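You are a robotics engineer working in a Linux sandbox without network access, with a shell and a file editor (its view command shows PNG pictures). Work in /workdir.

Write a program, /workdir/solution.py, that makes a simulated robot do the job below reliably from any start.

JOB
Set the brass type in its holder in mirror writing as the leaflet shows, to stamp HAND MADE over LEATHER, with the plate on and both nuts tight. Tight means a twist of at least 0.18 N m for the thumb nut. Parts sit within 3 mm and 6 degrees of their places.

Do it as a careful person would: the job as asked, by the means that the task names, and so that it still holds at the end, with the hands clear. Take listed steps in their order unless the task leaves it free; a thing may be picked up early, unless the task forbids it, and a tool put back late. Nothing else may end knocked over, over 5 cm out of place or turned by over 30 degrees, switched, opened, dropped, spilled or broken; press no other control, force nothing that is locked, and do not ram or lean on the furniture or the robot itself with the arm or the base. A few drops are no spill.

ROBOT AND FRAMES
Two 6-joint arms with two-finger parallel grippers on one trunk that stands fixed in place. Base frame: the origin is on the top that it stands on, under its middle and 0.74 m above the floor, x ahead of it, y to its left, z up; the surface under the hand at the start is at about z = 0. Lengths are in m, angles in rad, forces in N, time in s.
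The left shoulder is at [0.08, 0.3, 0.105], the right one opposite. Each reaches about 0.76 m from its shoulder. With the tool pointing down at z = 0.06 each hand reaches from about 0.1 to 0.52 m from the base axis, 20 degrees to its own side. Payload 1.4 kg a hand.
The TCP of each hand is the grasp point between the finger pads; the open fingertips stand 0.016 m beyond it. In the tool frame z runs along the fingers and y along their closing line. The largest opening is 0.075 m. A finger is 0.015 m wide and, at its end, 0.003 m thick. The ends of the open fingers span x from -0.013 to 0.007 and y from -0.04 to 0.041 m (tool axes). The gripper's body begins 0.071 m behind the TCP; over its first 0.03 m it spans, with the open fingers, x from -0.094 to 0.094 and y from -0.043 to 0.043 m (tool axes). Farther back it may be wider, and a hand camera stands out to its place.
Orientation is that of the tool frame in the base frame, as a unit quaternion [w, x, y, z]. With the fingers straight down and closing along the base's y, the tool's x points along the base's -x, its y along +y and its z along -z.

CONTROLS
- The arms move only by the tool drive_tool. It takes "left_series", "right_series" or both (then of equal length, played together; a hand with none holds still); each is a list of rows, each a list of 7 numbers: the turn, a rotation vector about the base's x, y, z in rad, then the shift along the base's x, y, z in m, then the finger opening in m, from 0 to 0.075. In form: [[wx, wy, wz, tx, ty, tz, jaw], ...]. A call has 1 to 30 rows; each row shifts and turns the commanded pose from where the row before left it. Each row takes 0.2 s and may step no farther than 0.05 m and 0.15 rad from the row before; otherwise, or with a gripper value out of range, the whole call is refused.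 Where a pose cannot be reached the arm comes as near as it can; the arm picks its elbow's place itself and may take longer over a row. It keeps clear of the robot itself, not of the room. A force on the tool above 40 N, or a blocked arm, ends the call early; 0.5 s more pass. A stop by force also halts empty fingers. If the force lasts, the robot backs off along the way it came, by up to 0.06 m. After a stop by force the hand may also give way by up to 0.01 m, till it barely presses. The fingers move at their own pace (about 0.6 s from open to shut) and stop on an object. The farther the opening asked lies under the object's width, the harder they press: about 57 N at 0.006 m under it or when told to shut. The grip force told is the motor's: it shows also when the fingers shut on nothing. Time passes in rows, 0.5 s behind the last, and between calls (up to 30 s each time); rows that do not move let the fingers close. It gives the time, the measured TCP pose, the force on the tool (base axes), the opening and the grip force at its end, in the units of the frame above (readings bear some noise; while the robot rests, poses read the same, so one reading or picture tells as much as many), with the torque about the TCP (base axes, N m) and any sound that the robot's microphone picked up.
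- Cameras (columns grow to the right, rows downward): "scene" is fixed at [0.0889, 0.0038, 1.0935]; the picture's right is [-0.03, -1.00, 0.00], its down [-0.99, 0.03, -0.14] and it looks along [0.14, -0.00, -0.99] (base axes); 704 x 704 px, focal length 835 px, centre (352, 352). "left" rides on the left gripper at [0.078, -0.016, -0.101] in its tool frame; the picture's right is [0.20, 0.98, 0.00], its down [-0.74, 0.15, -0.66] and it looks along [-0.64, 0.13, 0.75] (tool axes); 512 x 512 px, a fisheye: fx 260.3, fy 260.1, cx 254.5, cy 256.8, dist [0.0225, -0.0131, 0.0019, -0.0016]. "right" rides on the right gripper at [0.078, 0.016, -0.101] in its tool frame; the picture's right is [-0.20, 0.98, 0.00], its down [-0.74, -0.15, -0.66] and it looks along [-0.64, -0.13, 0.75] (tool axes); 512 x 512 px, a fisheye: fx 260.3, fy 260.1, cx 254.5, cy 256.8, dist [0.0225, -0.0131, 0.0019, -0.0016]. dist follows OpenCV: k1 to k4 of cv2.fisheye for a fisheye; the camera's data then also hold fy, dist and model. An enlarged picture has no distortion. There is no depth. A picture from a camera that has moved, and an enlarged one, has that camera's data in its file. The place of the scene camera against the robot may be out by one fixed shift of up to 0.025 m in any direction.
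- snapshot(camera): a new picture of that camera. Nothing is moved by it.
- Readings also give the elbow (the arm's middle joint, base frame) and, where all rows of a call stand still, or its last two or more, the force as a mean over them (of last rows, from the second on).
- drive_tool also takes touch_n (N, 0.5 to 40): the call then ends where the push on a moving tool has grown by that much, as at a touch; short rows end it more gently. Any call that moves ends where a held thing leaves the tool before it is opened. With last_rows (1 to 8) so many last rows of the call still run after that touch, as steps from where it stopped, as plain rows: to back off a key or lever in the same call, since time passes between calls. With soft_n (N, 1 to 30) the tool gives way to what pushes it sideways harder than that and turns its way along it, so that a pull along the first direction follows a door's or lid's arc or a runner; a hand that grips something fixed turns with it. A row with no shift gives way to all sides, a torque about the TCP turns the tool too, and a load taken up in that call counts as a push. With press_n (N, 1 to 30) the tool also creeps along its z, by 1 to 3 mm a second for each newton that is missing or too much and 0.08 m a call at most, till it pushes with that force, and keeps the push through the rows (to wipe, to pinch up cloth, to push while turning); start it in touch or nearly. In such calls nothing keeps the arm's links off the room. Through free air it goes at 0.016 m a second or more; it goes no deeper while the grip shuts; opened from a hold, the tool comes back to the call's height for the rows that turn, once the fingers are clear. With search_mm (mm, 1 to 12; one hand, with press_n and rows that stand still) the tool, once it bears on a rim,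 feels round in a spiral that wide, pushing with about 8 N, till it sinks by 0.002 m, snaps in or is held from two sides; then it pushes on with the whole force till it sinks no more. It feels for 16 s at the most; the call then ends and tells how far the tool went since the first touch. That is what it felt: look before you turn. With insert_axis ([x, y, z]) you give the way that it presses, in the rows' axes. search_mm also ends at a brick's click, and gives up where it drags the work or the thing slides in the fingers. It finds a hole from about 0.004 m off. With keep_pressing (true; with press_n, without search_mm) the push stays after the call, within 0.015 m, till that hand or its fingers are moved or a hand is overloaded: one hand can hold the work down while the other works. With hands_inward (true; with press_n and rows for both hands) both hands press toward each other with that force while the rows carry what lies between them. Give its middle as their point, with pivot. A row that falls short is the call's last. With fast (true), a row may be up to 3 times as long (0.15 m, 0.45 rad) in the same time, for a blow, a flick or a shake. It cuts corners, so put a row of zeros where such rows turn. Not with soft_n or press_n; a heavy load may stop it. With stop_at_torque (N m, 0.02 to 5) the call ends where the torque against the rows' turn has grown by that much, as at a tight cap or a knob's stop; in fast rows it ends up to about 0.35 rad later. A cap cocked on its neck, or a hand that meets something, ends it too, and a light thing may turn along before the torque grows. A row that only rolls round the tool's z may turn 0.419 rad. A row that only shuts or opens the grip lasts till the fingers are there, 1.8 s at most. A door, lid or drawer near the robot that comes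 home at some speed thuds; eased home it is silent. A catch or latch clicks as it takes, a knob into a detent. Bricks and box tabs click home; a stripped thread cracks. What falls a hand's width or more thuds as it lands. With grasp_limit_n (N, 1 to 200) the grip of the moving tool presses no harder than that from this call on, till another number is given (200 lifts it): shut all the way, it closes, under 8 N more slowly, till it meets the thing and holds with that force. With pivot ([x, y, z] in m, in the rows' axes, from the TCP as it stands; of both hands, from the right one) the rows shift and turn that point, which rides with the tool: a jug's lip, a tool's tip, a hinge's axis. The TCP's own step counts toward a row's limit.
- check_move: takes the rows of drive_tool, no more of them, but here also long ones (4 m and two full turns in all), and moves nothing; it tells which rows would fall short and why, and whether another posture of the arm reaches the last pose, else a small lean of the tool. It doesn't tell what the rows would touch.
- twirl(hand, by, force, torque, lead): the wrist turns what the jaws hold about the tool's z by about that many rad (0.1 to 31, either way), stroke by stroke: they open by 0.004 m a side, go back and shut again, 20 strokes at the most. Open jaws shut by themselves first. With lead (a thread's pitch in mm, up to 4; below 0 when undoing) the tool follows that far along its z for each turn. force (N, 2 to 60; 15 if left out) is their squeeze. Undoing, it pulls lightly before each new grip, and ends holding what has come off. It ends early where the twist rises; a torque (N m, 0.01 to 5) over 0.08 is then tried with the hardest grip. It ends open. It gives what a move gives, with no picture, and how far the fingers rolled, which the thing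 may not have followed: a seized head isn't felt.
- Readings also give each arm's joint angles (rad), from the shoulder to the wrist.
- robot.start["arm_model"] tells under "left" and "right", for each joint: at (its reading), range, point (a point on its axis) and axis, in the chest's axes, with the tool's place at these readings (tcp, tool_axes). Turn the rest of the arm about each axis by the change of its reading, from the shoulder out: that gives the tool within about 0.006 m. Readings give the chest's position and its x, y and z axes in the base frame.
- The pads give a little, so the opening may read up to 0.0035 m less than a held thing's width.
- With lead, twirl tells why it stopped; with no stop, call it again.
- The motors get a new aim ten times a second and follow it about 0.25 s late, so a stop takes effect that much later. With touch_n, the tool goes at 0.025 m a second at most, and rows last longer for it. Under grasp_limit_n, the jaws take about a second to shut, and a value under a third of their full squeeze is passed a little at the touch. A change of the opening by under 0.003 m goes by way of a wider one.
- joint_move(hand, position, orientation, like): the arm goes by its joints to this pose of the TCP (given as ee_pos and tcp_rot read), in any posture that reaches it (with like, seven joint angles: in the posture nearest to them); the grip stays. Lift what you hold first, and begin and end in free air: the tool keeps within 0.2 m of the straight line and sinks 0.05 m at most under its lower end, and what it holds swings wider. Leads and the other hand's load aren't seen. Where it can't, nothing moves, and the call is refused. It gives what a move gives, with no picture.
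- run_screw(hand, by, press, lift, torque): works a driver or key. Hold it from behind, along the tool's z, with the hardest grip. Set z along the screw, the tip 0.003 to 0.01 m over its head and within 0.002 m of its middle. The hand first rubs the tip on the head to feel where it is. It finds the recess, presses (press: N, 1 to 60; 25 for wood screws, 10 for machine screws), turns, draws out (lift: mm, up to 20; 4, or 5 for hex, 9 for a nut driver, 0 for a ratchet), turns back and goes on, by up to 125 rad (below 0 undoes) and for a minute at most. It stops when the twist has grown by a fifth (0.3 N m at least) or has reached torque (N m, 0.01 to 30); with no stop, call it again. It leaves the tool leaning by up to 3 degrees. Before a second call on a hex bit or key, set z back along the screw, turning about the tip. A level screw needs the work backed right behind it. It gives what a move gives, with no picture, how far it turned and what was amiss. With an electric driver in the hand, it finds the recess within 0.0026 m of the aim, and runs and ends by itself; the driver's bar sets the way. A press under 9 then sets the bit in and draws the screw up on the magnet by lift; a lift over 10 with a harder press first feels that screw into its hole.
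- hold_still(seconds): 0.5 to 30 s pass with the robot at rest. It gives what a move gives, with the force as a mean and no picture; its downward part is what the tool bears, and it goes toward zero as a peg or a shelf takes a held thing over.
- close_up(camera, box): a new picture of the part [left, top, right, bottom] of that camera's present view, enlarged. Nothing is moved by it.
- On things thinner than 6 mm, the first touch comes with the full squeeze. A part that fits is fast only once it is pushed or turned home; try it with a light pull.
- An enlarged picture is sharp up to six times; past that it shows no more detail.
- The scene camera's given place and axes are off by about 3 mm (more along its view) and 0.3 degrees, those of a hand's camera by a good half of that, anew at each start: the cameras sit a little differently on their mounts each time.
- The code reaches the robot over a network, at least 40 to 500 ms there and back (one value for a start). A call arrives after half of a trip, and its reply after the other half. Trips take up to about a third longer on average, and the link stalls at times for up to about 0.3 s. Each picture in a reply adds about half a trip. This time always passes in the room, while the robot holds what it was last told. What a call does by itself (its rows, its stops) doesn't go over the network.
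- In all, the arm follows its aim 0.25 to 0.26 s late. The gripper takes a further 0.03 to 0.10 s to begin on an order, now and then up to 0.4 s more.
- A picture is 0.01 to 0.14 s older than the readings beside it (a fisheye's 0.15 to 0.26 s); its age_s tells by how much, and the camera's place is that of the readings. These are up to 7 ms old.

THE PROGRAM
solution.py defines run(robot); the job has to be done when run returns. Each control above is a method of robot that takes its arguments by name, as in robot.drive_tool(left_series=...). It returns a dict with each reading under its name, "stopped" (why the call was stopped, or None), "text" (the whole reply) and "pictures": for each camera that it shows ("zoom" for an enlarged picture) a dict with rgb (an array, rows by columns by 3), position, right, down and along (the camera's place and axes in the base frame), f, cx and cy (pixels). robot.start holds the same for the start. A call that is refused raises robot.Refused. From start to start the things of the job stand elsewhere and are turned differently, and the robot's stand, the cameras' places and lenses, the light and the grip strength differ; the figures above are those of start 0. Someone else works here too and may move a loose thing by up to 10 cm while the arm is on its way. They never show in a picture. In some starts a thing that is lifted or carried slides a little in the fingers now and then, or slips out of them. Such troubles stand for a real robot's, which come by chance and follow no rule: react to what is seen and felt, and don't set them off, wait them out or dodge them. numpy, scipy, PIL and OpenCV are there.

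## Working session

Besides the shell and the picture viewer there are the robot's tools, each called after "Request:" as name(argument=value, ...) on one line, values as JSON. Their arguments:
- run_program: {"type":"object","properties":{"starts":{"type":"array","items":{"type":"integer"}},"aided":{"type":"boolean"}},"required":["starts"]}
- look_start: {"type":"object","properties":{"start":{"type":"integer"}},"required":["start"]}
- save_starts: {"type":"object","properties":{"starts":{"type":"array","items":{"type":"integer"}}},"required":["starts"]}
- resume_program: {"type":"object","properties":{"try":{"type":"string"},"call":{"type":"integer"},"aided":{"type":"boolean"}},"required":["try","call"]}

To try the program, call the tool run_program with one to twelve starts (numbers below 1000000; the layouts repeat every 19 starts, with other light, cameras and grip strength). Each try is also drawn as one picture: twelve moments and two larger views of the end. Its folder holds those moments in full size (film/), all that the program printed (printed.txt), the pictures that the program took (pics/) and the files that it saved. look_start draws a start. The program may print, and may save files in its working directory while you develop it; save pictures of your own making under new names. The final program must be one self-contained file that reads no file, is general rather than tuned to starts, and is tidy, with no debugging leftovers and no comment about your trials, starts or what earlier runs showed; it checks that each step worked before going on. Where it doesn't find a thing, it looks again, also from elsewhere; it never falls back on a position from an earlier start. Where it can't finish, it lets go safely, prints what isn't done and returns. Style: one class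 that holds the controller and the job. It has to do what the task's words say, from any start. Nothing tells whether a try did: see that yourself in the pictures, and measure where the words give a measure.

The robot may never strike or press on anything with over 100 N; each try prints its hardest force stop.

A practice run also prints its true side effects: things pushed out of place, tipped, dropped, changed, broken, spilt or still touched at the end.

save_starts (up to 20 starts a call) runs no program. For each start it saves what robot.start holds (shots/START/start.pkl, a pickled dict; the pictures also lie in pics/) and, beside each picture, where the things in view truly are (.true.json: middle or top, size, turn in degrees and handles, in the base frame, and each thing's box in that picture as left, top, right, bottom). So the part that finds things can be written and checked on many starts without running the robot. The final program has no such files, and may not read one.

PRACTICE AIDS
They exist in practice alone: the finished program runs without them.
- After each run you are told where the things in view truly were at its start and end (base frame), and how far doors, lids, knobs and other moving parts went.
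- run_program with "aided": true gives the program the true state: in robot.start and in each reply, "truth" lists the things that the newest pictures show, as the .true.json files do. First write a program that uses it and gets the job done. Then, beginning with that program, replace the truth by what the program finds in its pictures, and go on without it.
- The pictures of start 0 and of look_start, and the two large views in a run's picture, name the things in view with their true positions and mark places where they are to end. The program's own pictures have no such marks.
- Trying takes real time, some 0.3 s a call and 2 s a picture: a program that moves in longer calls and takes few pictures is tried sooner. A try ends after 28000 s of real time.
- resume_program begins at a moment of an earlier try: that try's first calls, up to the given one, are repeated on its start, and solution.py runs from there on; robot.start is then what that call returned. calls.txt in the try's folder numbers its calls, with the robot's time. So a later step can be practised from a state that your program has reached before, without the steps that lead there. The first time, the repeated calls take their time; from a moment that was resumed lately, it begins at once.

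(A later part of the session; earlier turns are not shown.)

```bash
cd /workdir; cat src/e_find.py
```

```text
# ---------------------------------------------------------------- finding the parts

AT_REST = ((0.003, 0.003, 0.001), (0.8, 0.8, 6))     # the doubt (m, degrees) about a part on a known floor
FROM_HAND = ((0.004, 0.004, 0.002), (1, 1, 6))
ASKEW = (0.006, 8)
HEIGHTS = np.arange(0.008, 0.062, 0.0075)       # at which the middle of a part that lies askew is looked for
MM, TEMPLATE_HALF = 0.001, 19


def resting(corners, R, xy, floor):
    """The pose of a part with the turn R that stands on the floor."""
    return pose(R, (*xy[:2], floor - (corners @ R[2]).min()))


def headings(R, span, step):
    return [rz(a) @ R for a in np.radians(np.arange(0, span, step))]


def levelled(T):
    """The nearest pose with its z straight up."""
    return pose(swing(T[:3, 2], UP) @ T[:3, :3], T[:3, 3])


def beyond(T, half, points):
    """How far the points lie outside a rectangle round the pose T (below zero inside it)."""
    return (abs(apply(inv(T), points)[..., :2]) - half).max(-1)


def glyph_images(cell=0.0004, half=0.0068):
    n, images = round(2 * half / cell), {}
    for letter, outlines in OUTLINES.items():
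        image = np.zeros((8 * n, 8 * n), np.float32)
        cv2.fillPoly(image, [np.round((o + half) / cell * 8).astype(np.int32) for o in outlines], 1.0)
        images[letter] = cv2.GaussianBlur(cv2.resize(image, (n, n), interpolation=cv2.INTER_AREA), (0, 0), 0.8)
    return images


GLYPH_IMAGES = glyph_images()


def read_letter(view, T):
    """The letters that a piece's face may bear, as (likeness, letter, pose), the likeliest first."""
    found = []
    for quarter in range(4):
        turned = T @ pose(rz(quarter * np.pi / 2))
        face, _ = flatten(view, turned @ shift(z=PIECE_FACE), (-0.0078, -0.0078), (0.0079, 0.0079), 0.0004)
        bright, yellow = face[..., 0] + face[..., 1], np.sqrt(np.maximum(face[..., 0] - face[..., 2], 0) + 4)
        found += [(max(float(cv2.matchTemplate(shade, glyph, cv2.TM_CCOEFF_NORMED).max()) for shade in (bright, yellow)),
                   letter, turned) for letter, glyph in GLYPH_IMAGES.items()]
    return sorted(found, key=lambda f: -f[0])


def legible(guesses):
    """Whether the first of these guesses is a good match, and clearly better than any other letter."""
    likeness, letter, _ = guesses[0]
    return likeness > max(0.76, next(other for other, rival, _ in guesses if rival != letter) + 0.035)


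def brassiness(view, image):
    """How much each colour is like brass (0 to 1); where the view allows for glare, pale colours count too."""
    red, green, blue = np.moveaxis(image, -1, 0)
    yellow = (red - blue) / (red + green + blue + 40) * (green > 0.6 * red)
    if view.glare:
        return np.maximum((yellow - 0.02) / 0.05, (np.minimum(red, green) - 200) / 25).clip(0, 1)
    return ((yellow - 0.07) / 0.07).clip(0, 1)


def colours(view, points):
    return sample(view.smooth, pixels(view, points)[None])[0]


def brass_spots(view, z, masks, faces=()):
    """The middles, at the height z, of the piece-sized patches of brass in the view's part of the table.

    Brass on the masks does not count, but for more of it on the faces than a letter accounts for.
    """
    cell = 0.002
    brass, shown = flatten(changed(view, smooth=brassiness(view, view.smooth)), shift(z=z), view.low, view.high, cell)
    masked, on_face = (hidden(solids, grid_on(shift(z=z), view.low, view.high, cell), view.pose[:3, 3]) for solids in (masks, faces))
    brass = shown * np.where(masked, (2 * brass - 1) * on_face, brass)
    near, around = cv2.GaussianBlur(brass, (0, 0), 3), cv2.blur(brass, (41, 41))
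    j, i = np.nonzero((near == cv2.dilate(near, np.ones((7, 7)))) & (near > 0.2) & (around < 0.45))
    return at_height(np.c_[i, j] * cell + view.low, z)[np.argsort(-near[j, i])]


def brass_match(view, T):
    """How much of a piece's outline is filled with brass, and how much of the strip round it."""
    inside = apply(T, box_corners(*[np.linspace(-h, h, 5) for h in (0.0065, 0.0065, 0.0105)]))
    around = apply(T, box_corners(*[np.linspace(-h, h, 7) for h in (0.0105, 0.0115, 0.015)]))
    around = around[~covered(view, placed(T, PIECES[None].solids, 0.001) + view.decoys, around)]
    shown = [points[in_sight(view, points)] for points in (inside, around)]
    return [float(brassiness(view, colours(view, points)).mean()) if len(points) else 0.0 for points in shown]


def end_doubt(view, T):
    """How much the colour of the end that shows tells against a piece's pose: its foot is all brass, its face not."""
    facing = unit(apply(inv(T), view.pose[:3, 3]))[2]
    points = apply(T, box_corners(*[np.linspace(-0.006, 0.006, 7)] * 2, (PIECE_FACE if facing > 0 else PIECE_BOTTOM,)))
    shade = colours(view, points[shown]) if (shown := in_sight(view, points)).sum() > 20 and abs(facing) > 0.2 else None
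    if shade is None:
        return 0.0
    dim, bright = np.percentile(shade[:, 0] - shade[:, 2], (15, 85))
    mottled = np.interp((bright - dim) / (abs(bright) + 8), (0.3, 0.6), (0, 1))
    return 0.25 * (1 - mottled if facing > 0 else mottled) + np.interp(facing, (0.5, 0.7), (0, 0.07))


def fit_piece(view, T, prior, width):
    """Fits a piece near the pose T, with its letter if that can be read; its score tells how well."""
    fit = changed(refine([view], PIECES[None], T, upright_spread(T, *prior), width), letter=None)
    faced = fit.pose[:3, 2] @ unit(view.pose[:3, 3] - T[:3, 3]) > 0.35 and fit.share > 0.4
    if faced and legible(guesses := read_letter(view, fit.pose)):
        likeness, letter, _ = guesses[0]
        fit = changed(best_of(refine([view], PIECES[letter], B, upright_spread(B, *prior), width / 2)
                              for other, same, B in guesses[:4] if same == letter and other > likeness - 0.05), letter=letter)
    inside, outside = brass_match(view, fit.pose)
    fit.score = fit.share * min(1, inside / 0.3) * min(1, fit.count / 80) + 0.3 * (inside - 1) - 0.6 * outside \
        + (0.2 if fit.letter else -end_doubt(view, fit.pose))
    return fit


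def knurling(view, T):
    """How clearly a nut that is seen edge-on shows stripes across its rim, as an addition to its score."""
    facing = unit(apply(inv(T), view.pose[:3, 3]))
    if abs(facing[2]) > 0.37:
        return 0.0
    a = math.atan2(facing[1], facing[0]) + np.linspace(-0.9, 0.9, 48)
    rim = [at_height(NUT_RADIUS * np.c_[np.cos(a), np.sin(a)], z) for z in np.linspace(-0.003, 0.003, 5)]
    shade = np.sqrt(sample(view.smooth, pixels(view, apply(T, rim))).mean(2) + 10)
    stripes = np.median(abs(np.median(shade - cv2.blur(shade, (7, 1)), axis=0)))
    return float(np.interp(stripes, (0.03, 0.1, 0.3), (-0.4, 0, 0.15)))


def fit_nut(view, T, prior, width):
    """Fits a nut near the pose T; its score tells how well, and how free of colour its upper half is."""
    fit = refine([view], NUT, T, upright_spread(T, *prior), width)
    upper = apply(fit.pose, at_height(ring(0.008), 0)) + 0.003 * UP
    colour = np.median(colours(view, upper), axis=0)
    tint = float(np.ptp(colour) / (colour.sum() + 40))
    faces = refine([view], NUT_FACES, fit.pose, spread(0.0003, 0.5), 0)        # glare drowns the outer rim
    share = max(fit.share, 0.5 * (fit.share + faces.share) if faces.count > 75 else 0)
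    fit.letter, fit.score = None, share * min(1, fit.count / 80) - 4 * max(0, tint - 0.09) + knurling(view, fit.pose)
    return fit


def floor_under(slab, points):
    return np.where(beyond(slab, SLAB_HALF, points) < 0, SLAB_TOP, 0.0)


def unsupported(kind, T, slab, floor):
    """How far a part on this floor would reach into the slab, or have its middle beyond the slab's edge."""
    if floor:
        return beyond(slab, SLAB_HALF, T[:3, 3])
    return -beyond(slab, SLAB_HALF, apply(T, kind.corners)).min()


def part_at(view, kind, spot, slab, reach, prior):
    """The piece or nut at rest on the slab or the mat that shows near this spot."""
    cell = max(min(pixel_size(view, spot), 0.0007), 0.0004, reach / 40)
    best = Record(score=-1.0)
    for turns in kind.turns:
        for floor in (0.0, SLAB_TOP):
            poses = [resting(kind.corners, R, along_ray(view, spot, floor + 0.01), floor) for R in turns]
            if unsupported(kind, poses[0], slab, floor) < reach + 0.005:
                for _, T in search(view, kind.shape, poses, reach, cell, 2, 80):
                    fit = kind.fit(view, T, prior, 2 * cell)
                    fit.score -= np.interp(unsupported(kind, fit.pose, slab, floor), (0.002, 0.008), (0, 0.3))
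                    best = max(best, fit, key=lambda fit: fit.score)
        if best.score > 0.85 and best.letter:
            break
    return best


def tumble_templates(kind):
    """For each of the kind's tumbles a row, with cells of a millimetre: its edges by direction, its sides and its face."""
    size = np.full(2, 2 * TEMPLATE_HALF + 1)
    above = Record(pose=pose(np.diag([1, -1, -1]), 0.17 * UP), dist=None, focal=(170, -170), centre=TEMPLATE_HALF,
                   size=size + 9, blockers=[])
    rows = []
    for T in map(pose, kind.tumbles):
        points, along, _ = seen_edges(above, NUT_KNURLED if kind is NUT_KIND else kind.shape, T)
        uv, ahead = (pixels(above, apply(T, p)) for p in (points, points + 1e-4 * along))
        layers = np.zeros((10, *size), np.float32)
        np.add.at(layers, (way_of(ahead - uv), *np.round(uv).astype(int).T[::-1]), 1 / crowding(uv, 0.8))
        face = at_height(rectangle((0.0075, 0.0075)), PIECE_SHOULDER) * (T[2, 2] > 0.1)
        for layer, corners in zip(layers[8:], (kind.corners, face)):
            cv2.fillConvexPoly(layer, cv2.convexHull(np.int32(8 * pixels(above, apply(T, corners)))), 1.0, shift=3)
        layers[8] -= layers[9]
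        rows.append(sparse.csr_matrix(layers.ravel()))
    return sparse.vstack(rows)


def tumble_search(view, kind, middle, reach):
    """The poses round the middle, turned any way, that match the picture's edges and its brass best, as (score, pose)."""
    kind.templates = tumble_templates(kind) if kind.templates is None else kind.templates
    n, plane = round(reach / MM), pose(swing(UP, unit(view.pose[:3, 3] - middle)), middle)
    grid = (plane, np.full(2, -TEMPLATE_HALF - n) * MM, np.full(2, TEMPLATE_HALF + n + 0.5) * MM, MM)
    image, shown = flatten(view, *grid, view.blockers)
    brass, odd = brassiness(view, image), ~covered(view, view.decoys, grid_on(*grid))
    colour = np.array([np.minimum(2 * brass - 1, 0.2 + odd), 0.6 * brass * odd]) * 0.06 * (kind is PIECE_KIND)
    layers = np.float32(np.r_[edge_maps(image, shown) * (0.6 + 0.4 * odd) - 0.12, colour] * shown)
    windows = np.lib.stride_tricks.sliding_window_view(layers, (2 * n + 1, 2 * n + 1), (1, 2))
    scores = kind.templates @ windows.reshape(-1, (2 * n + 1) ** 2)
    j, i = np.divmod(scores.argmax(1), 2 * n + 1)
    return [(scores[k].max(), plane @ pose(kind.tumbles[k], ((i[k] - n) * MM, (j[k] - n) * MM, 0)))
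            for k in np.argsort(-scores.max(1))[:60]]


def part_askew(view, kind, eye, spot, reach):
    """The piece or nut, turned any way, that shows near the ray from the eye through the spot."""
    view, ground = changed(view, glare=False), placed(np.eye(4), view.ground, 0.004)

    def footing(T):
        """One if a part with this pose would rest on something, and less if it would hang in the air or be inside."""
        below = hidden(ground, T[:3, 3] - 0.012 * UP, T[:3, 3])
        return 1.0 if below and distance(view.ground, T[:3, 3]) > 0.0015 else 0.65

    middles = [m for m in (eye + np.outer((HEIGHTS - eye[2]) / (spot[2] - eye[2]), spot - eye)) if in_view(view, pixels(view, m))]
    found = [(score * footing(T), T) for middle in middles for score, T in tumble_search(view, kind, middle, reach)]
    starts, best = [], Record(score=-1.0, worth=0.0)
    for _, T in sorted(found, key=lambda f: -f[0]):
        if len(starts) < 24 and not any(alike(kind, T, B) for B in starts):
            starts.append(T)
            fit = kind.fit(view, T, ASKEW, 0.0018)
            fit.worth = worth_of(view, kind, fit) * footing(fit.pose)
            best = fit if fit.worth > max(best.worth, 25) else best
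    return best


def worth_of(view, kind, fit):
    """How much of the picture a part's fit explains, and how well."""
    return evidence(view, PIECES[fit.letter] if kind is PIECE_KIND else kind.shape, fit.pose) * max(0.0, fit.score)


def alike(kind, A, B):
    """Whether a piece or a nut looks much the same in the two poses."""
    same = np.diag(A[:3, :3].T @ B[:3, :3])
    return apart(A, B) < 0.015 and (min(abs(same[0]), same[2]) if kind is PIECE_KIND else abs(same[2])) > 0.94


def nut_spots(view, z):
    """The places at the height z in the view's part of the table that show a nut's outline, as (score, place)."""
    found, bare, size = [], changed(view, blockers=[]), view.high - view.low
    counts = np.ceil(size / 0.09).astype(int)
    for middle in at_height((np.argwhere(np.ones(counts)) + 0.5) / counts * size + view.low, z):
        for turns in NUT_KIND.turns:
            poses = [pose(R, middle) for R in turns]
            found += search(bare, NUT, poses, 0.05, max(0.0007, pixel_size(view, middle)), 2, 70, alone=0.011)
    return [(score, T[:3, 3]) for score, T in found if score > 0.1 and in_sight(view, T[None, :3, 3] + 0.005 * UP)[0]]


def part_for(kind, fit, askew=False):
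    """A loose part; it is askew if it does not rest in one of its usual ways."""
    return Record(kind=kind, pose=fit.pose, letter=fit.letter, askew=askew, seen_close=False)


def shows(view, places):
    """At which places of its part of the table the view would show a small part."""
    inside = ((places[:, :2] > view.low) & (places[:, :2] < view.high)).all(1)
    return inside & np.all([in_sight(view, places + d) for d in box_corners(*[(-0.01, 0.01)] * 2, (0.004,))], axis=0)


def near_any(T, places):
    return any(np.linalg.norm((T[:3, 3] - place)[:2]) < 0.008 for place in places)


def outlines_of(parts, grow):
    return [s for part in parts for s in placed(part.pose, part.kind.shape.solids, grow)]


def rival_of(view, kind, fit, slab):
    """The other kind of small part, and its fit in the same place."""
    other = NUT_KIND if kind is PIECE_KIND else PIECE_KIND
    return other, part_at(view, other, fit.pose[:3, 3], slab, 0.01, AT_REST)


def small_parts(views, slab):
    """The pieces and nuts that the views show at rest on the slab or the mat."""
    parts = []

    def add(view, kind, spot, reach):
        if not covered(view, outlines_of(parts, 0.003), spot[None])[0]:
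            fit = part_at(view, kind, spot, slab, reach, AT_REST)
            if fit.score > kind.least_score and not fit.letter:
                kind, fit = max((kind, fit), rival_of(view, kind, fit, slab), key=lambda found: found[1].score)
            if fit.score > kind.least_score + 0.1 and all(apart(fit.pose, p.pose) > 0.015 for p in parts):
                parts.append(part_for(kind, fit))

    for view in views:
        for spot in brass_spots(view, 0.02, view.blockers):
            add(view, PIECE_KIND, spot, 0.014)
    spots = [(score, spot, view) for view in views for score, spot in nut_spots(view, 0.012)]
    for score, spot, view in sorted(spots, key=lambda s: -s[0])[:40]:
        add(view, NUT_KIND, spot, 0.005)
    return parts


def stray_parts(view, kind):
    """The part of this kind, if any, that the view shows best askew or on top of something, other than its decoys."""
    if kind is PIECE_KIND:
        spots = brass_spots(changed(view, glare=False), 0.0, view.decoys, view.faces)
    else:
        spots = [spot for _, spot in sorted(nut_spots(view, 0.022) + nut_spots(view, 0.042), key=lambda s: -s[0])
                 if not covered(view, view.decoys, spot)]
    fits = [part_askew(view, kind, view.pose[:3, 3], spot, 0.011) for spot in spots[:4]]
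    note("askew", kind.name, [(spot.round(3).tolist(), "%.2f %.0f" % (fit.score, fit.worth)) for spot, fit in zip(spots, fits)])
    fits = [fit for fit in fits if fit.score > kind.least_score + 0.05 and distance(view.decoys, fit.pose[:3, 3]) > 0.001]
    return [changed(part_for(kind, fit, askew=True), seen_from=view.pose[:3, 3])
            for fit in sorted(fits, key=lambda fit: fit.worth)[-1:]]


def find_slab(view):
    """The slab, as high or low as it seems to the camera."""
    poses = [pose(rz(np.radians(a)), (0.33, 0, SLAB_TOP + dz)) for dz in (0, -0.015, 0.015) for a in range(-110, -69)]
    return best_of(refine([view], SLAB, T, spread(0.015, (0.1, 0.1, 2)), 0.006)
                   for _, T in search(view, SLAB, poses, 0.25, 0.004))


def find_leaflet(view, slab):
    poses = [slab @ pose(rz(np.radians(a)), (0, 0.18, -SLAB_TOP)) for a in range(-15, 16)]
    return best_of(refine([view], LEAFLET, T, spread((0.02, 0.02, 0.001), (0.5, 0.2, 2)), 0.005)
                   for _, T in search(view, LEAFLET, poses, 0.15, 0.004))


def bedded(view, slab, T):
    """The holder that shows at T, as it comes to rest on the slab, the mat or both."""
    bottom = box_corners(np.linspace(-0.14, 0.14, 57), np.linspace(-0.033, 0.033, 9), (0,))
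    for _ in range(2):
        T = levelled(T)
        points = apply(T, bottom)
        plane = linprog([0, 0, 1], -at_height((points - T[:3, 3])[:, :2], 1), -floor_under(slab, points),
                        bounds=(None, None)).x
        T = pose(swing(UP, unit(np.r_[-plane[:2], 1])) @ T[:3, :3], along_ray(view, T[:3, 3], plane[2] + HOLDER_THICKNESS))
    return T


def find_long_part(view, tiles, shape, slab, span, rest=shift(z=0.027)):
    """The fits of the holder or the plate that lie about as high and as tilted as the pose rest."""
    fits = []
    poses = [pose(R, (*slab[:2, 3], rest[2, 3])) for R in headings(rest[:3, :3], 180, 1.5)]
    for _, T in search(changed(view, blockers=[]), shape, poses, 0.36, 0.003, 8, masks=view.blockers):
        coarse = refine([view], shape, T, spread((0.01, 0.01, 0.008), (3, 4, 2)), 0.004)
        near = [tile for tile in tiles if in_view(tile, pixels(tile, apply(coarse.pose, shape.points))).mean() > 0.15]
        for R in headings(np.eye(3), span, 180) if near and coarse.share > 0.3 else ():
            B = coarse.pose @ pose(R)
            fits.append(refine(near, shape, B, spread((0.01, 0.01, 0.005), (3, 4, 2)), 0.0015))
            fits[-1].views = near
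    return [fit for fit in fits if fit.count > 0.2 * len(shape.points)]


def still_there(views, shape, T):
    fit = refine(views, shape, T, spread(0.003, 0.7), 0.002)
    return fit.share > 0.75 and fit.count > 0.2 * len(shape.points) and apart(fit.pose, T) < 0.005


def find_near(view, shape, T, metres, degrees, tries):
    """A large part that is about that far from the pose T."""
    guesses = np.r_[np.zeros((1, 4)), np.random.default_rng(0).normal(size=(tries, 4))]
    poses = [shift(z=metres * g[0]) @ T @ pose(turn(np.radians(degrees) * g[1:])) for g in guesses]
    cell = max(pixel_size(view, T[:3, 3]), metres / 8)
    return best_of(refine([view], shape, B, spread(metres, degrees), 2.5 * cell, T)
                   for _, B in search(view, shape, poses, 3 * metres, cell, 2 + tries // 40))


def on_bars(T, slab):
    """Whether a plate with this pose lies level on its bars."""
    return angle(T[:3, 2], UP) < 0.04 and apart(T, slab @ PLATE_ON_BARS) < 0.025


def find_plate(view, tiles, slab, doubted, least):
    """The plate, on its bars or wherever else it has come to lie, if it fits by at least that share; or None."""
    fits = []
    for rest in (shift(z=0.027), shift(z=0.045), pose(rx(0.4), 0.028 * UP), pose(rx(-0.4), 0.028 * UP)):
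        fits += [fit for fit in find_long_part(view, tiles, PLATE, slab, 180, rest)
                 if blueness(view, fit.pose) > 0.12 and (fit.share > 0.8 or not near_any(fit.pose, doubted))]
        note("plate", round(best_of(fits).share, 2), best_of(fits).share and best_of(fits).pose[:3, 3].round(3))
        if (fit := best_of(fits)).share > 0.8:
            break
    if fit.share < least:
        return None
    plate = part_for(PLATE_KIND, changed(fit, letter=None), askew=not on_bars(fit.pose, slab))
    if not plate.askew:
        plate.pose = levelled(pose(fit.pose[:3, :3], along_ray(view, fit.pose[:3, 3], (slab @ PLATE_ON_BARS)[2, 3])))
    return plate


def blueness(view, T):
    """How blue the plate's middle bar is, if it has the pose T."""
    red, green, blue = colours(view, apply(T, box_corners(np.linspace(-0.1, 0.1, 15), (0,), (0,)))).T
    return float(np.median((blue - red) / (red + green + blue + 40)))


def fit_plate(view, T, prior, width):
    fit = refine([view], PLATE, T, upright_spread(T, *prior), width)
    fit.letter, fit.score = None, fit.share
    return fit
```

```bash
cd /workdir; cat src/f_hand.py src/g_motion.py
```

```text
# ---------------------------------------------------------------- the hand and its grips

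WIDE_OPEN, FINGERTIP = 0.075, 0.0158
PAD = np.array([0.0, 0.0, 0.0115])      # the middle of what the fingertips pinch, in the tool's frame
FRICTION = np.array([0.002, 0.003, 0.002, 0.003, 0.003, 0.003])     # how far each joint trails its command
HOVER = 0.045                           # from how high the hand comes down on a place
LOOKOUT = 0.033                         # at what height it stops on the way, to look
GAP = 0.011                             # how much wider than a part the fingers open
PITCHES = np.radians([-29, -24, -13, 0, 7, 14, 21, 29, 37, 44, 51])         # above zero the camera's side is lowered

# One finger, shut; the rest of the hand as balls (x, y, z, radius).
FINGER = np.array([(x, y, FINGERTIP - h) for h in (0, 0.005, 0.01, 0.016, 0.024, 0.033, 0.044, 0.056)
                   for x in np.linspace(-0.005 - 0.9 * h, 0.007, 3 + int(h / 0.008))
                   for y in (0, np.interp(h, (0, 0.028, 0.065), (0.0023, 0.007, 0.022)))])
FINGER_SOLID = hull(FINGER)
PALM = np.array([(x, y, -0.066, 0.017) for x in np.linspace(-0.095, 0, 5) for y in (-0.032, 0, 0.032)]
                + [(0.08, y, -0.105, 0.03) for y in (-0.008, 0.008)] + [(0.04, 0, -0.1, 0.025)]
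                + [(-0.044, 0, z, 0.04) for z in (-0.11, -0.14, -0.17)])
FLOOR = np.array([[0.0, 0.0, 1.0, 0.0]])
POLE = [cylinder(0.05, (0, 0.048)), cylinder(0.036, (0, 0.11)), box((-0.35, 0.022), (-0.025, 0.025), (0.1, 0.8))]
ARM_BASES = {side: [cylinder(0.036, (0, 0.145), (0.06, 0.3 * side))] for side in SIDE.values()}
BODY = stacked(POLE + [s for solids in ARM_BASES.values() for s in solids])
# What the robot keeps apart, as balls: the hand with its camera's lead, and the shoulder with the upper arm.
WHOLE_HAND = np.r_[PALM * (1, 1.25, 1, 1) + (0, 0, 0, 0.004), [(0.04, y, -0.22, 0.045) for y in (-0.02, 0.02)]]
UPPER_ARM = np.r_[[(0, 0, 0, 0.044)], np.linspace((-0.029, 0, 0.037, 0.056), (0.048, 0, 0.218, 0.056), 8)]
ROOMY = 0.045       # with that much elbow room there is no need to ask the robot


def finger_solids(tool, opening):
    return [(FINGER_SOLID * [1, s, 1, 1]) @ inv(tool @ shift(y=s * opening / 2)) for s in (1, -1)]


def arm_balls(arm, q, opening):
    """The hand and forearm in the world, as middles and radii."""
    places, tool = joint_frames(arm.side, q + joint_error(q, arm.error))
    finger = FINGER + [0, opening / 2, 0]
    points = np.r_[apply(tool, np.r_[finger, finger * [1, -1, 1], PALM[:, :3]]), np.linspace(places[2], places[3], 6)]
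    return apply(inv(arm.from_world), points), np.r_[np.zeros(2 * len(finger)), PALM[:, 3], [0.045] * 6]


def elbow_room(arm, q):
    """About how far the hand is from where the robot would hold it back from its own arm or its body."""
    places, tool = joint_frames(arm.side, q)
    hand, radii = apply(tool, np.r_[WHOLE_HAND[:, :3], [PAD]]), np.r_[WHOLE_HAND[:, 3], 0.015]
    upper_arm = apply(pose(rz(q[0]) @ ry(q[1]), places[1]), UPPER_ARM[:, :3])
    own_arm = (np.linalg.norm(hand[:, None] - upper_arm, axis=2) - UPPER_ARM[:, 3]).min(1)
    forearm = gaps(BODY, np.linspace(places[2], places[3], 6)).min() - 0.025
    return min((np.minimum(gaps(BODY, hand), own_arm) - radii).min(), forearm)


def arm_solids(arm):
    """The links of an arm where it stands."""
    places, tool = joint_frames(arm.side, arm.q)
    cube = box_corners(*[(-0.04, 0.04)] * 3)
    links = [hull(np.r_[a + cube, b + cube]) for a, b in zip(places[1:4], places[2:5])]
    return links + placed(tool, [box((-0.11, 0.11), (-0.06, 0.06), (-0.2, 0.02))])


def grips_on(kind, R):
    """The tool's poses, in the part's frame, for taking a part that rests with the turn R."""
    grips, up = [], R[2]
    lowest = (kind.corners @ up).min() + kind.floor_gap
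    for axis, width, pinch, doubt in kind.holds:
        for y, pitch in itertools.product((axis, -axis), PITCHES) if abs(axis @ up) < 0.6 else ():
            z = -unit(up - y * (y @ up))
            tool = np.c_[np.cross(y, z), y, z] @ ry(-pitch)
            T = pose(tool, pinch - tool @ PAD)
            tip = apply(T, box_corners((-0.005, 0.007), (-width / 2, width / 2), (FINGERTIP,)))
            T[:3, 3] -= z * max(0, lowest - (tip @ up).min())
            grips.append(Record(pose=T, approach=T, width=width, opening=width + GAP, blind=False,
                                cost=doubt + 0.5 * (pitch - kind.best_pitch) ** 2))
            grips[-1].plain = grips[-1]
    return grips


def cramped_grips(grips, up):
    """The grips made off the middle, higher or askew; the closing fingers then square the part up."""
    found = []
    for grip, aside, higher, skew, lean in itertools.product(grips, (0, 0.004, -0.004), (0, 0.003),
                                                             (0, 0.3, -0.3), (0, 0.28, -0.28)):
        level = np.cross(grip.pose[:3, 1], up)
        T = shift(*aside * level + higher * up) @ grip.pose
        pad = shift(*apply(T, PAD))
        found.append(changed(grip, pose=T, approach=pad @ pose(turn(skew * up) @ turn(lean * level)) @ inv(pad) @ T,
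                             opening=grip.opening + 0.008 * (abs(skew) + abs(lean)),
                             cost=grip.cost + 60 * (abs(aside) + higher) + abs(skew) + 1.5 * abs(lean)))
    return found


def grabs_on(part, leans):
    """Grips across a part that lies any way, the best first; how it then sits in the fingers is not known."""
    corners, grabs = part.kind.corners @ part.pose[:3, :3].T, []
    axes = [part.pose[:3, :3] @ axis for axis, _, _, _ in part.kind.holds]
    narrowest = min(headings(np.eye(3), 180, 2), key=lambda R: np.ptp(corners @ R[:, 1]))
    width, to_part = min(width for _, width, _, _ in part.kind.holds), pose(part.pose[:3, :3].T)
    for heading, lean in itertools.product(headings(narrowest, 360, 15), leans):
        R = heading @ rx(lean)
        across = corners @ R[:, 1]
        cost = 1.5 * math.acos(min(1, abs(axes @ R[:, 1]).max())) + 20 * np.ptp(across) + abs(lean)
        for pitch, aside, higher in itertools.product(PITCHES[1:-1:2], (0, 0.004, -0.004),
                                                      np.arange(-0.002, (corners @ R[:, 2]).max(), 0.003)):
            tool = R @ ry(-pitch) @ DOWN
            T = to_part @ pose(tool, R @ (aside, (across.min() + across.max()) / 2, higher) - tool @ PAD)
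            grabs.append(Record(pose=T, approach=T, width=width, blind=True, opening=np.ptp(across) + GAP,
                                cost=cost + 70 * (abs(aside) + higher) + 0.5 * (pitch - 0.1) ** 2))
    return sorted(grabs, key=lambda grab: grab.cost)


def settings_down(kind, stage, grip):
    """The part's poses for letting go at a stage: level, or tipped so far that the hand need not lean too much."""
    tool = stage.pose[:3, :3] @ grip[:3, :3]
    if abs(tool[2, 1]) > 0.25:
        return []
    pitch = math.atan2(-tool[2, 0], -tool[2, 2])
    most = kind.tips[2] if stage.rest else abs(grip[:2, 1]) @ kind.tips[:2]
    tips = {pitch - min(max(pitch, low), high) for low, high in np.radians([(-20, 40), (-27, 44), (-33, 47)])}
    return [resting(kind.corners, turn(tool[:, 1] * tip) @ stage.pose[:3, :3], stage.pose[:3, 3], stage.floor)
            for tip in tips if abs(tip) < most]


def kind_of(name, shape, corners, fit, rests, spans, holds, **more):
    """A kind of part. Each hold is a closing line, the width along it, the point to pinch and a cost."""
    low, high = corners.min(0), corners.max(0)
    kind = Record(name=name, shape=shape, corners=corners, fit=fit, rests=rests, box=box(*zip(low, high)),
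                  templates=None,
                  turns=[headings(R, span, 10) for R, span in zip(rests, spans)],
                  cloud=box_corners(*[np.linspace(a, b, 2 + int((b - a) / 0.014)) for a, b in zip(low, high)]),
                  holds=[(np.array(axis, float), width, np.array(pinch), cost) for axis, width, pinch, cost in holds],
                  **more)
    kind.grips = [grips_on(kind, R) for R in rests]
    return kind


# Heights over a part's seat: at entry it first meets the holder, it is pushed toward release, and within inside it is on.
# Tipped by up to tips (upright about its x or y, or lying), it falls back. The hand seats it at a pitch within leans.
PIECE_KIND = kind_of("piece", PIECES[None], PIECE_CORNERS, fit_piece, PIECE_RESTS, (180, 360, 360, 180),
                     [((0, 1, 0), 0.0159, (0, 0, 0.0065), 0), ((1, 0, 0), 0.0159, (0, 0, 0.0055), 0.1),
                      ((0, 0, 1), 0.0253, (0, 0, 0), 0.3)],
                     tumbles=[swing(UP, z) @ R for z in directions(180) for R in headings(np.eye(3), 180, 15)], least_score=0.55,
                     floor_gap=0.0025, best_pitch=0.2, tips=(0.5, 0.39, 0.45), leans=(-0.3, 0.56),
                     entry=POCKET_DEPTH, inside=(-0.006, 0.0028), release=0.003)
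NUT_KIND = kind_of("nut", NUT, NUT_CORNERS, fit_nut, NUT_RESTS, (10, 180),
                   [((*xy, 0), 2 * NUT_RADIUS, (0, 0, 0), 0) for xy in ring(1, 12)[:6]]
                   + [((0, 0, 1), 2 * NUT_HALF, (0, 0, 0), 0.3)],
                   tumbles=[swing(UP, z) for z in directions(400)[:200]], least_score=0.62,
                   floor_gap=0.003, best_pitch=0.0, tips=(0.7, 0.7, 0), leans=(-0.08, 0.08),
                   entry=0.009, inside=(0.0025, 0.0072), release=0.0005)
PLATE_KIND = kind_of("plate", PLATE, box_corners((-0.138, 0.138), (-0.0292, 0.0292), (-PLATE_THICKNESS, 0)),
                     fit_plate, [np.eye(3)], (180,),
                     [((0, 1, 0), width, (x, 0, -0.002), 8 * abs(x) + cost) for x in (0, -0.03, 0.03)
                      for width, cost in ((2 * PLATE_HALF[1], 0), (0.0157, 0.3))],
                     least_score=0.55, floor_gap=-0.002, best_pitch=0.05, tips=(0.05, 0.05, 0), leans=(-0.45, 0.56),
                     entry=0.0175, inside=(-0.003, 0.0095), release=0.004)


def shape_of(part):
    return PIECES[part.letter] if part.kind is PIECE_KIND else part.kind.shape


# A piece is eased into its pocket by one corner. Each step: how far toward that corner along x and y and
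# how high over the seat (mm), and how far it leans that way along x and y (rad).
EASING = np.array([(-1, -2, 13, 0.06, 0.11), (-2, -3.5, 13, 0.12, 0.22), (-2, -3.5, 10, 0.12, 0.22),
                   (-2, -3.5, 6.5, 0.12, 0.22), (0, -3.5, 6.5, 0.12, 0.22), (2, -3.5, 6, 0.12, 0.22),
                   (4, -3.5, 5.5, 0.12, 0.22), (4, -3.5, 5.5, 0.12, 0.22), (2, -2, 5, 0.06, 0.22),
                   (1, 0, 4.5, 0.03, 0.22), (1, 2, 4.5, 0, 0.22), (1, 4, 4.5, 0, 0.22), (1, 5, 4, 0, 0.22),
                   (0.5, 4, 3, 0, 0.15), (0.5, 3, 2, 0, 0.07), (0, 2, 0, 0, 0), (0, 0, -2, 0, 0)]) * (1e-3, 1e-3, 1e-3, 1, 1)


def eased(seat, corner, x, y, z, lean_x, lean_y):
    """A piece's pose on the holder at one step of EASING toward the corner (the signs of x and y)."""
    foot = shift(*seat[:3, 3]) @ shift(z=PIECE_BOTTOM)
    R = rx(-lean_y * corner[1]) @ ry(lean_x * corner[0])
    return foot @ pose(R, (x * corner[0], y * corner[1], z)) @ inv(foot) @ seat


# The seats on the holder.
PLATE_SEAT = shift(z=PLATE_THICKNESS)
NUT_SEATS = {stud: shift(*stud, PLATE_SEAT[2, 3] + NUT_HALF) for stud in STUDS}
PIECE_SEATS = {pocket: shift(*pocket, -POCKET_DEPTH - PIECE_BOTTOM) for pocket in POCKETS}
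NUT_GRIP = pose(DOWN, PAD + 0.0015 * UP)        # the tool over a nut's seat while it turns the nut
NUT_OPENING = 2 * NUT_RADIUS + 0.014
STROKE_STEP = 0.135
FIRM, ENOUGH = 0.42, 0.29       # the twist to tighten to, and the one that will do if the work turns along first
HALF_TURN = pose(rz(np.pi))
SAME_HALF_TURNED = ("H", "N", "*")
PATIENCE = 24       # so many steps in a row may bring the job no further


class Trouble(Exception):
    """A step has not worked; the table has to be looked over again."""


class TypeSetter:
    """Sets the type, puts the plate on and tightens the nuts.

    The world is the scene camera's frame. Each arm is calibrated against it with its own camera,
    and every grip and insertion is aimed from a fresh picture of that camera.
    """

    def __init__(self, robot):
        self.robot = robot
        self.arms = [Record(name=name, side=side, error=np.zeros(len(ERROR_SPREAD)), from_world=np.eye(4),
                            lead=np.zeros(6), jaw=WIDE_OPEN, held=None, parked=False, calibrated=False,
                            lens=view_of(robot.start["pictures"][name])) for name, side in SIDE.items()]
        self.take_readings(robot.start)
        for arm in self.arms:
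            arm.aim, arm.mount = arm.q, inv(true_tool(arm, arm.q)) @ arm.lens.read
        self.slab = self.leaflet = self.holder = self.plate = None
        self.scene_shift = np.eye(4)
        self.parts = []             # the loose pieces and nuts
        self.doubted = []           # the places where a part was not found from close by
        self.lost = []              # the places near which a part has been lost since the last search
        self.likely = None          # how likely a missing part is at each place of the table
        self.holder_sure = False    # whether the holder was found when it was last looked for
        self.type_checked = True    # whether the holder has been looked over since its type may have been upset
        self.filled = set()         # the pockets that hold their piece
        self.plate_on = False
        self.nuts_on = {}           # for each stud with a nut, whether that is tight
        self.shunned = []           # the arms and postures with which a step has failed
        self.barred = []            # those that the robot does not allow, with their elbow room
        self.unrest = 0.0           # grows while the job comes no further, so that plans vary
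        self.last_trouble = None
        self.random = np.random.default_rng(0)

    # ------------------------------------------------------------ moving

    def take_readings(self, reply):
        for arm in self.arms:
            R = Rotation.from_quat(np.roll(reply[arm.name + "_tcp_rot"], -1)).as_matrix()
            arm.q = joint_angles(arm.side, pose(R, reply[arm.name + "_ee_pos"]))
            arm.width, arm.torque = reply[arm.name + "_grip_width"], np.array(reply[arm.name + "_torque"])
        return reply

    def rows_for(self, arm, path, rest=1):
        """The rows that take the arm from its aim through the path, leading each joint by its friction."""
        poses = [joint_frames(arm.side, arm.aim + arm.lead)[1]]
        for q in path:
            arm.lead, arm.aim = np.clip(arm.lead + 1.5 * (q - arm.aim), -FRICTION, FRICTION), q
            poses.append(joint_frames(arm.side, q + arm.lead)[1])
        poses += poses[-1:] * rest
        return [np.r_[turn_of(B[:3, :3] @ A[:3, :3].T), B[:3, 3] - A[:3, 3], arm.jaw].tolist()
                for A, B in zip(poses, poses[1:])]

    def follow(self, arm, path, rest=1, **options):
        """Drives along a path of joint readings; tells whether it came to the end without a stop."""
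        rows, arm.parked = self.rows_for(arm, path, rest), False
        for first in range(0, len(rows), 30):
            reply = self.take_readings(self.robot.drive_tool(**{arm.name + "_series": rows[first:first + 30]}, **options))
            if arm.held and arm.jaw == 0 and arm.width < arm.held.width - 0.007:
                note("slip", said(reply), true_tool(arm, arm.q)[:3, 3].round(3))
                self.lose(arm.held.part, true_tool(arm, arm.q)[:3, 3])
                opening, arm.held, arm.aim = arm.held.width + 0.008, None, arm.q
                self.grip(arm, min(opening, WIDE_OPEN))
                raise Trouble("a part slipped out of the fingers")
            if reply["stopped"]:
                note("stopped", reply["stopped"], reply[arm.name + "_contact_force"])
                arm.aim = arm.q
                return False
        return True

    def move(self, arm, T, step=0.012, **options):
        """Takes the tool straight to the pose T."""
        start = true_tool(arm, arm.aim)
        way = twist_of(inv(start) @ T)
        n = math.ceil(max(np.linalg.norm(way[:3]) / step, np.linalg.norm(way[3:]) / 0.1, 1))
        first, last = readings_for(arm, start) - arm.aim, readings_for(arm, T)
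        path = [readings_for(arm, start @ twist(way * k / n)) - first * (1 - k / n) for k in range(1, n)]
        return self.follow(arm, [*path, last], **options)

    @staticmethod
    def descent(arm, T, height):
        """The joint readings on a way down to that height over T that ends with each joint moving one set way.

        So the joints' friction leaves the same offset each time, and a measured miss can be aimed off.
        """
        heights = np.linspace(HOVER - 0.008, height, 2 + int((HOVER - 0.008 - height) / 0.011))
        top, *path = [readings_for(arm, shift(z=z) @ T) for z in (HOVER, *heights)]
        way = np.where(top - path[0] > -0.002, 1, -1)
        return [path[0] + way * np.maximum(abs(top - path[0]), 0.014), *path]

    def hover(self, arm, T, opening=None):
        """Brings the hand over the pose T, to where it can look."""
        top, *path = self.descent(arm, T, LOOKOUT)
        self.travel(arm, top, opening, path)
        arm.aim = arm.q

    def come_down(self, arm, T, height=0.0):
        """Draws straight up from close by and comes down anew, to that height over the pose T."""
        path, here = self.descent(arm, T, height), true_tool(arm, arm.aim)
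        rise = max(0.0, T[2, 3] + LOOKOUT - here[2, 3])
        up = [readings_for(arm, shift(z=z) @ here) for z in np.linspace(0, rise, 1 + int(rise / 0.01))[1:]]
        if not self.follow(arm, up + self.joint_path(arm, [[arm.aim, *up][-1], path[0]]) + path[1:]):
            raise Trouble("the hand was stopped on its way down")

    def home_in(self, arm, T):
        """Makes up for what the hand lacks of the pose T, if that is much; gives the twist that is still lacking."""
        for _ in range(2):
            if apart(true_tool(arm, arm.q), T) > 0.0028:
                note("home in", (twist_of(inv(T) @ true_tool(arm, arm.q)) * MMDEG).round(1))
                arm.aim = arm.q
                self.move(arm, T, step=0.003)
        return twist_of(inv(true_tool(arm, arm.q)) @ T)

    def lift(self, arm, height, step=0.012):
        if not self.move(arm, shift(z=height) @ true_tool(arm, arm.aim), step):
            raise Trouble("the hand was stopped as it rose")

    def grip(self, arm, opening, force=200):
        arm.jaw = opening
        self.follow(arm, [], rest=2, grasp_limit_n=force)

    @staticmethod
    def joint_path(arm, corners):
        """Joint readings from corner to corner, in steps that a row can take."""
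        path = []
        for a, b in zip(corners, corners[1:]):
            poses = [joint_frames(arm.side, q)[1] for q in np.linspace(a, b, 7)]
            steps = np.array([twist_of(inv(A) @ B) for A, B in zip(poses, poses[1:])]).reshape(-1, 2, 3)
            n = math.ceil(6 * (np.linalg.norm(steps, axis=2) / (0.033, 0.125)).max())
            path += list(np.linspace(a, b, n + 1)[1:])
        return path

    @staticmethod
    def raised(arm, q, rise, pull):
        """The joint readings with the tool higher, and drawn by up to pull toward the middle of the arm's reach."""
        tool = joint_frames(arm.side, q)[1]
        out = tool[:2, 3] - (0.06, 0.3 * arm.side)
        T = shift(*unit(out) * np.clip(0.25 - np.linalg.norm(out), -pull, pull), rise) @ tool
        return np.clip(joint_angles(arm.side, T), *EASY_REACH)

    def held_back(self, arm, path):
        """The last step of a path at which the robot would hold the arm back to keep it off itself, or -1."""
        steps = np.unique(np.linspace(0, len(path) - 1, 30).round().astype(int))
        rows = self.rows_for(changed(arm, aim=arm.q), [path[k] for k in steps], rest=0)
        listed = re.search(r"fall short: row ([\d, ]+)", self.robot.check_move(**{arm.name + "_series": rows})["text"])
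        note("check", arm.name, len(path), listed and listed[1])
        return steps[int(listed[1].split(",")[-1]) - 1] if listed else -1

    def allowed(self, arm, T, opening):
        """Whether the robot lets the hand come down to the pose T; if not, such postures are barred."""
        low, high = readings_for(arm, T), readings_for(arm, shift(z=HOVER) @ T)
        room = min(elbow_room(arm, low), elbow_room(arm, high))
        if room > ROOMY:
            return True
        outside = self.raised(arm, high, 0.02, 0.08)
        path = [*np.linspace(arm.q, outside, 12), *np.linspace(outside, high, 6)[1:], (low + high) / 2, low,
                low + 0.04 * (low - outside)]
        if self.held_back(changed(arm, jaw=opening), path) < len(path) - 4:
            return True
        self.barred.append((arm.name, low, room))
        return False

    def way_to(self, arm, goal):
        """The path to the joint readings goal that keeps best clear of everything."""
        room, start = self.obstacles(arm), arm.q
        width, wide_berth = arm.width if arm.held else max(arm.jaw, arm.width), 0.022 if arm.calibrated else 0.04
        at_start, at_goal = (self.clearance(arm, q, width, room, arm.held) for q in (start, goal))

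        def way(rise, pull, via=()):
            over = [self.raised(arm, q, rise, pull) for q in (start, goal)] if rise else []
            path = self.joint_path(arm, [start, *over[:1], *via, *over[1:], goal]) or [goal]
            free = np.array([self.clearance(arm, q, width, room, arm.held) for q in
                             np.r_[path, (np.r_[[start], path][:-1] + path) / 2]])
            own = np.array([elbow_room(arm, q) for q in path])
            return Record(path=path, least=free.min(), plain=own.min() > ROOMY and not via,
                          cost=100 * (np.maximum(wide_berth - np.r_[free, own], 0) ** 2).sum() + 0.2 * rise + 0.001 * len(path))

        ways = [way(*over) for over in ((0, 0), (0.035, 0), (0.015, 0.08), (0.07, 0.04), (0.12, 0.1))]
        good, bearable = min(wide_berth / 2, at_start - 0.003, at_goal - 0.003), min(0.0, at_start) - 0.002
        for least in [max(good, bearable)] * 60 + [bearable] * 15:
            if (best := min(ways, key=lambda way: way.cost)).least > least:
                note("travel", arm.name, len(best.path), "least %.3f" % best.least, len(ways))
                if best.plain or self.held_back(arm, best.path) < min(2, len(best.path) - 1):
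                    return best.path
                best.cost, best.least = np.inf, -np.inf
            via = np.clip((start + goal) / 2 + self.random.normal(0, 0.4, 6), *EASY_REACH)
            ways.append(way(self.random.choice((0, 0.015, 0.05)), self.random.choice((0, 0.08)), [via]))
        raise Trouble("there is no free way for the hand")

    def travel(self, arm, goal, opening=None, onward=()):
        """Goes to the joint readings goal, and on through more of them."""
        arm.aim, arm.jaw = arm.q, arm.jaw if opening is None else opening
        if not self.follow(arm, [*self.way_to(arm, goal), *onward]) \
                or apart(true_tool(arm, arm.q), true_tool(arm, arm.aim)) > 0.02:
            raise Trouble("the hand did not get where it was sent")

    @staticmethod
    def parking(arm):
        heading = 1.8 * arm.side
        place = (0.06 + 0.37 * math.cos(heading), 0.3 * arm.side + 0.37 * math.sin(heading), 0.12)
        return joint_angles(arm.side, pose(rz(heading) @ ry(-0.3) @ DOWN, place))

    def swing_aside(self):
        """Takes both arms from where they start out to the sides."""
        paths = [self.joint_path(arm, [arm.q, self.parking(arm)]) for arm in self.arms]
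        count = max(map(len, paths))
        self.take_readings(self.robot.drive_tool(**{arm.name + "_series": self.rows_for(arm, path, count - len(path))
                                                    for arm, path in zip(self.arms, paths)}))
        for arm in self.arms:
            arm.parked = True

    def park(self, but=None):
        """Takes the arms, but for that one, out to the sides."""
        for arm in self.arms:
            if arm is not but and not arm.parked:
                self.travel(arm, self.parking(arm))
                arm.parked = True

    # ------------------------------------------------------------ what is in the way

    def mounted(self, plate=True):
        """The solids of what has been put on the holder, in its frame."""
        solids = [s for pocket in self.filled for s in placed(PIECE_SEATS[pocket], PIECES[None].solids)]
        solids += placed(PLATE_SEAT, [PLATE_KIND.box]) * (plate and self.plate_on)
        return solids + [s for stud in self.nuts_on for s in placed(NUT_SEATS[stud], [cylinder(NUT_RADIUS, (-0.005, 0.01))])]

    def by_holder(self, T):
        return self.holder is not None and bool(beyond(self.holder, HOLDER_HALF, T[:3, 3]) < 0.03)

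    def stands(self):
        """The solids of the arms' bases and of the pole between them."""
        bases = [s for arm in self.arms for s in placed(inv(arm.from_world), ARM_BASES[arm.side])]
        return bases + placed(shift(*np.mean([arm.error[BASE_ERROR][:2] for arm in self.arms], axis=0)), POLE)

    def solids(self, without=None):
        """All that stands on the table, apart from the arms and that part."""
        loose = [part for part in self.parts + [self.plate] * (not self.plate_on) if part and part is not without]
        solids = self.stands() + placed(self.slab, SLAB.solids) + placed(self.leaflet, LEAFLET.solids)
        solids += placed(self.holder, HOLDER.solids + self.mounted()) if self.holder is not None else []
        return solids + [s for part in loose for s in placed(part.pose, PLATE.solids if part is self.plate else [part.kind.box])]

    def obstacles(self, arm=None, without=None):
        without = arm.held.part if arm and arm.held else without
        return stacked([FLOOR] + self.solids(without) + placed(self.slab, BARS))

    @staticmethod
    def clearance(arm, q, opening, room, held=None):
        """How far the arm, and what it holds, is from the nearest obstacle."""
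        points, radii = arm_balls(arm, q, opening)
        least = (gaps(room, points) - radii).min()
        if held:
            least = min(least, gaps(room, apply(true_tool(arm, q) @ held.pose, held.part.kind.cloud)).min())
        return float(least)
```

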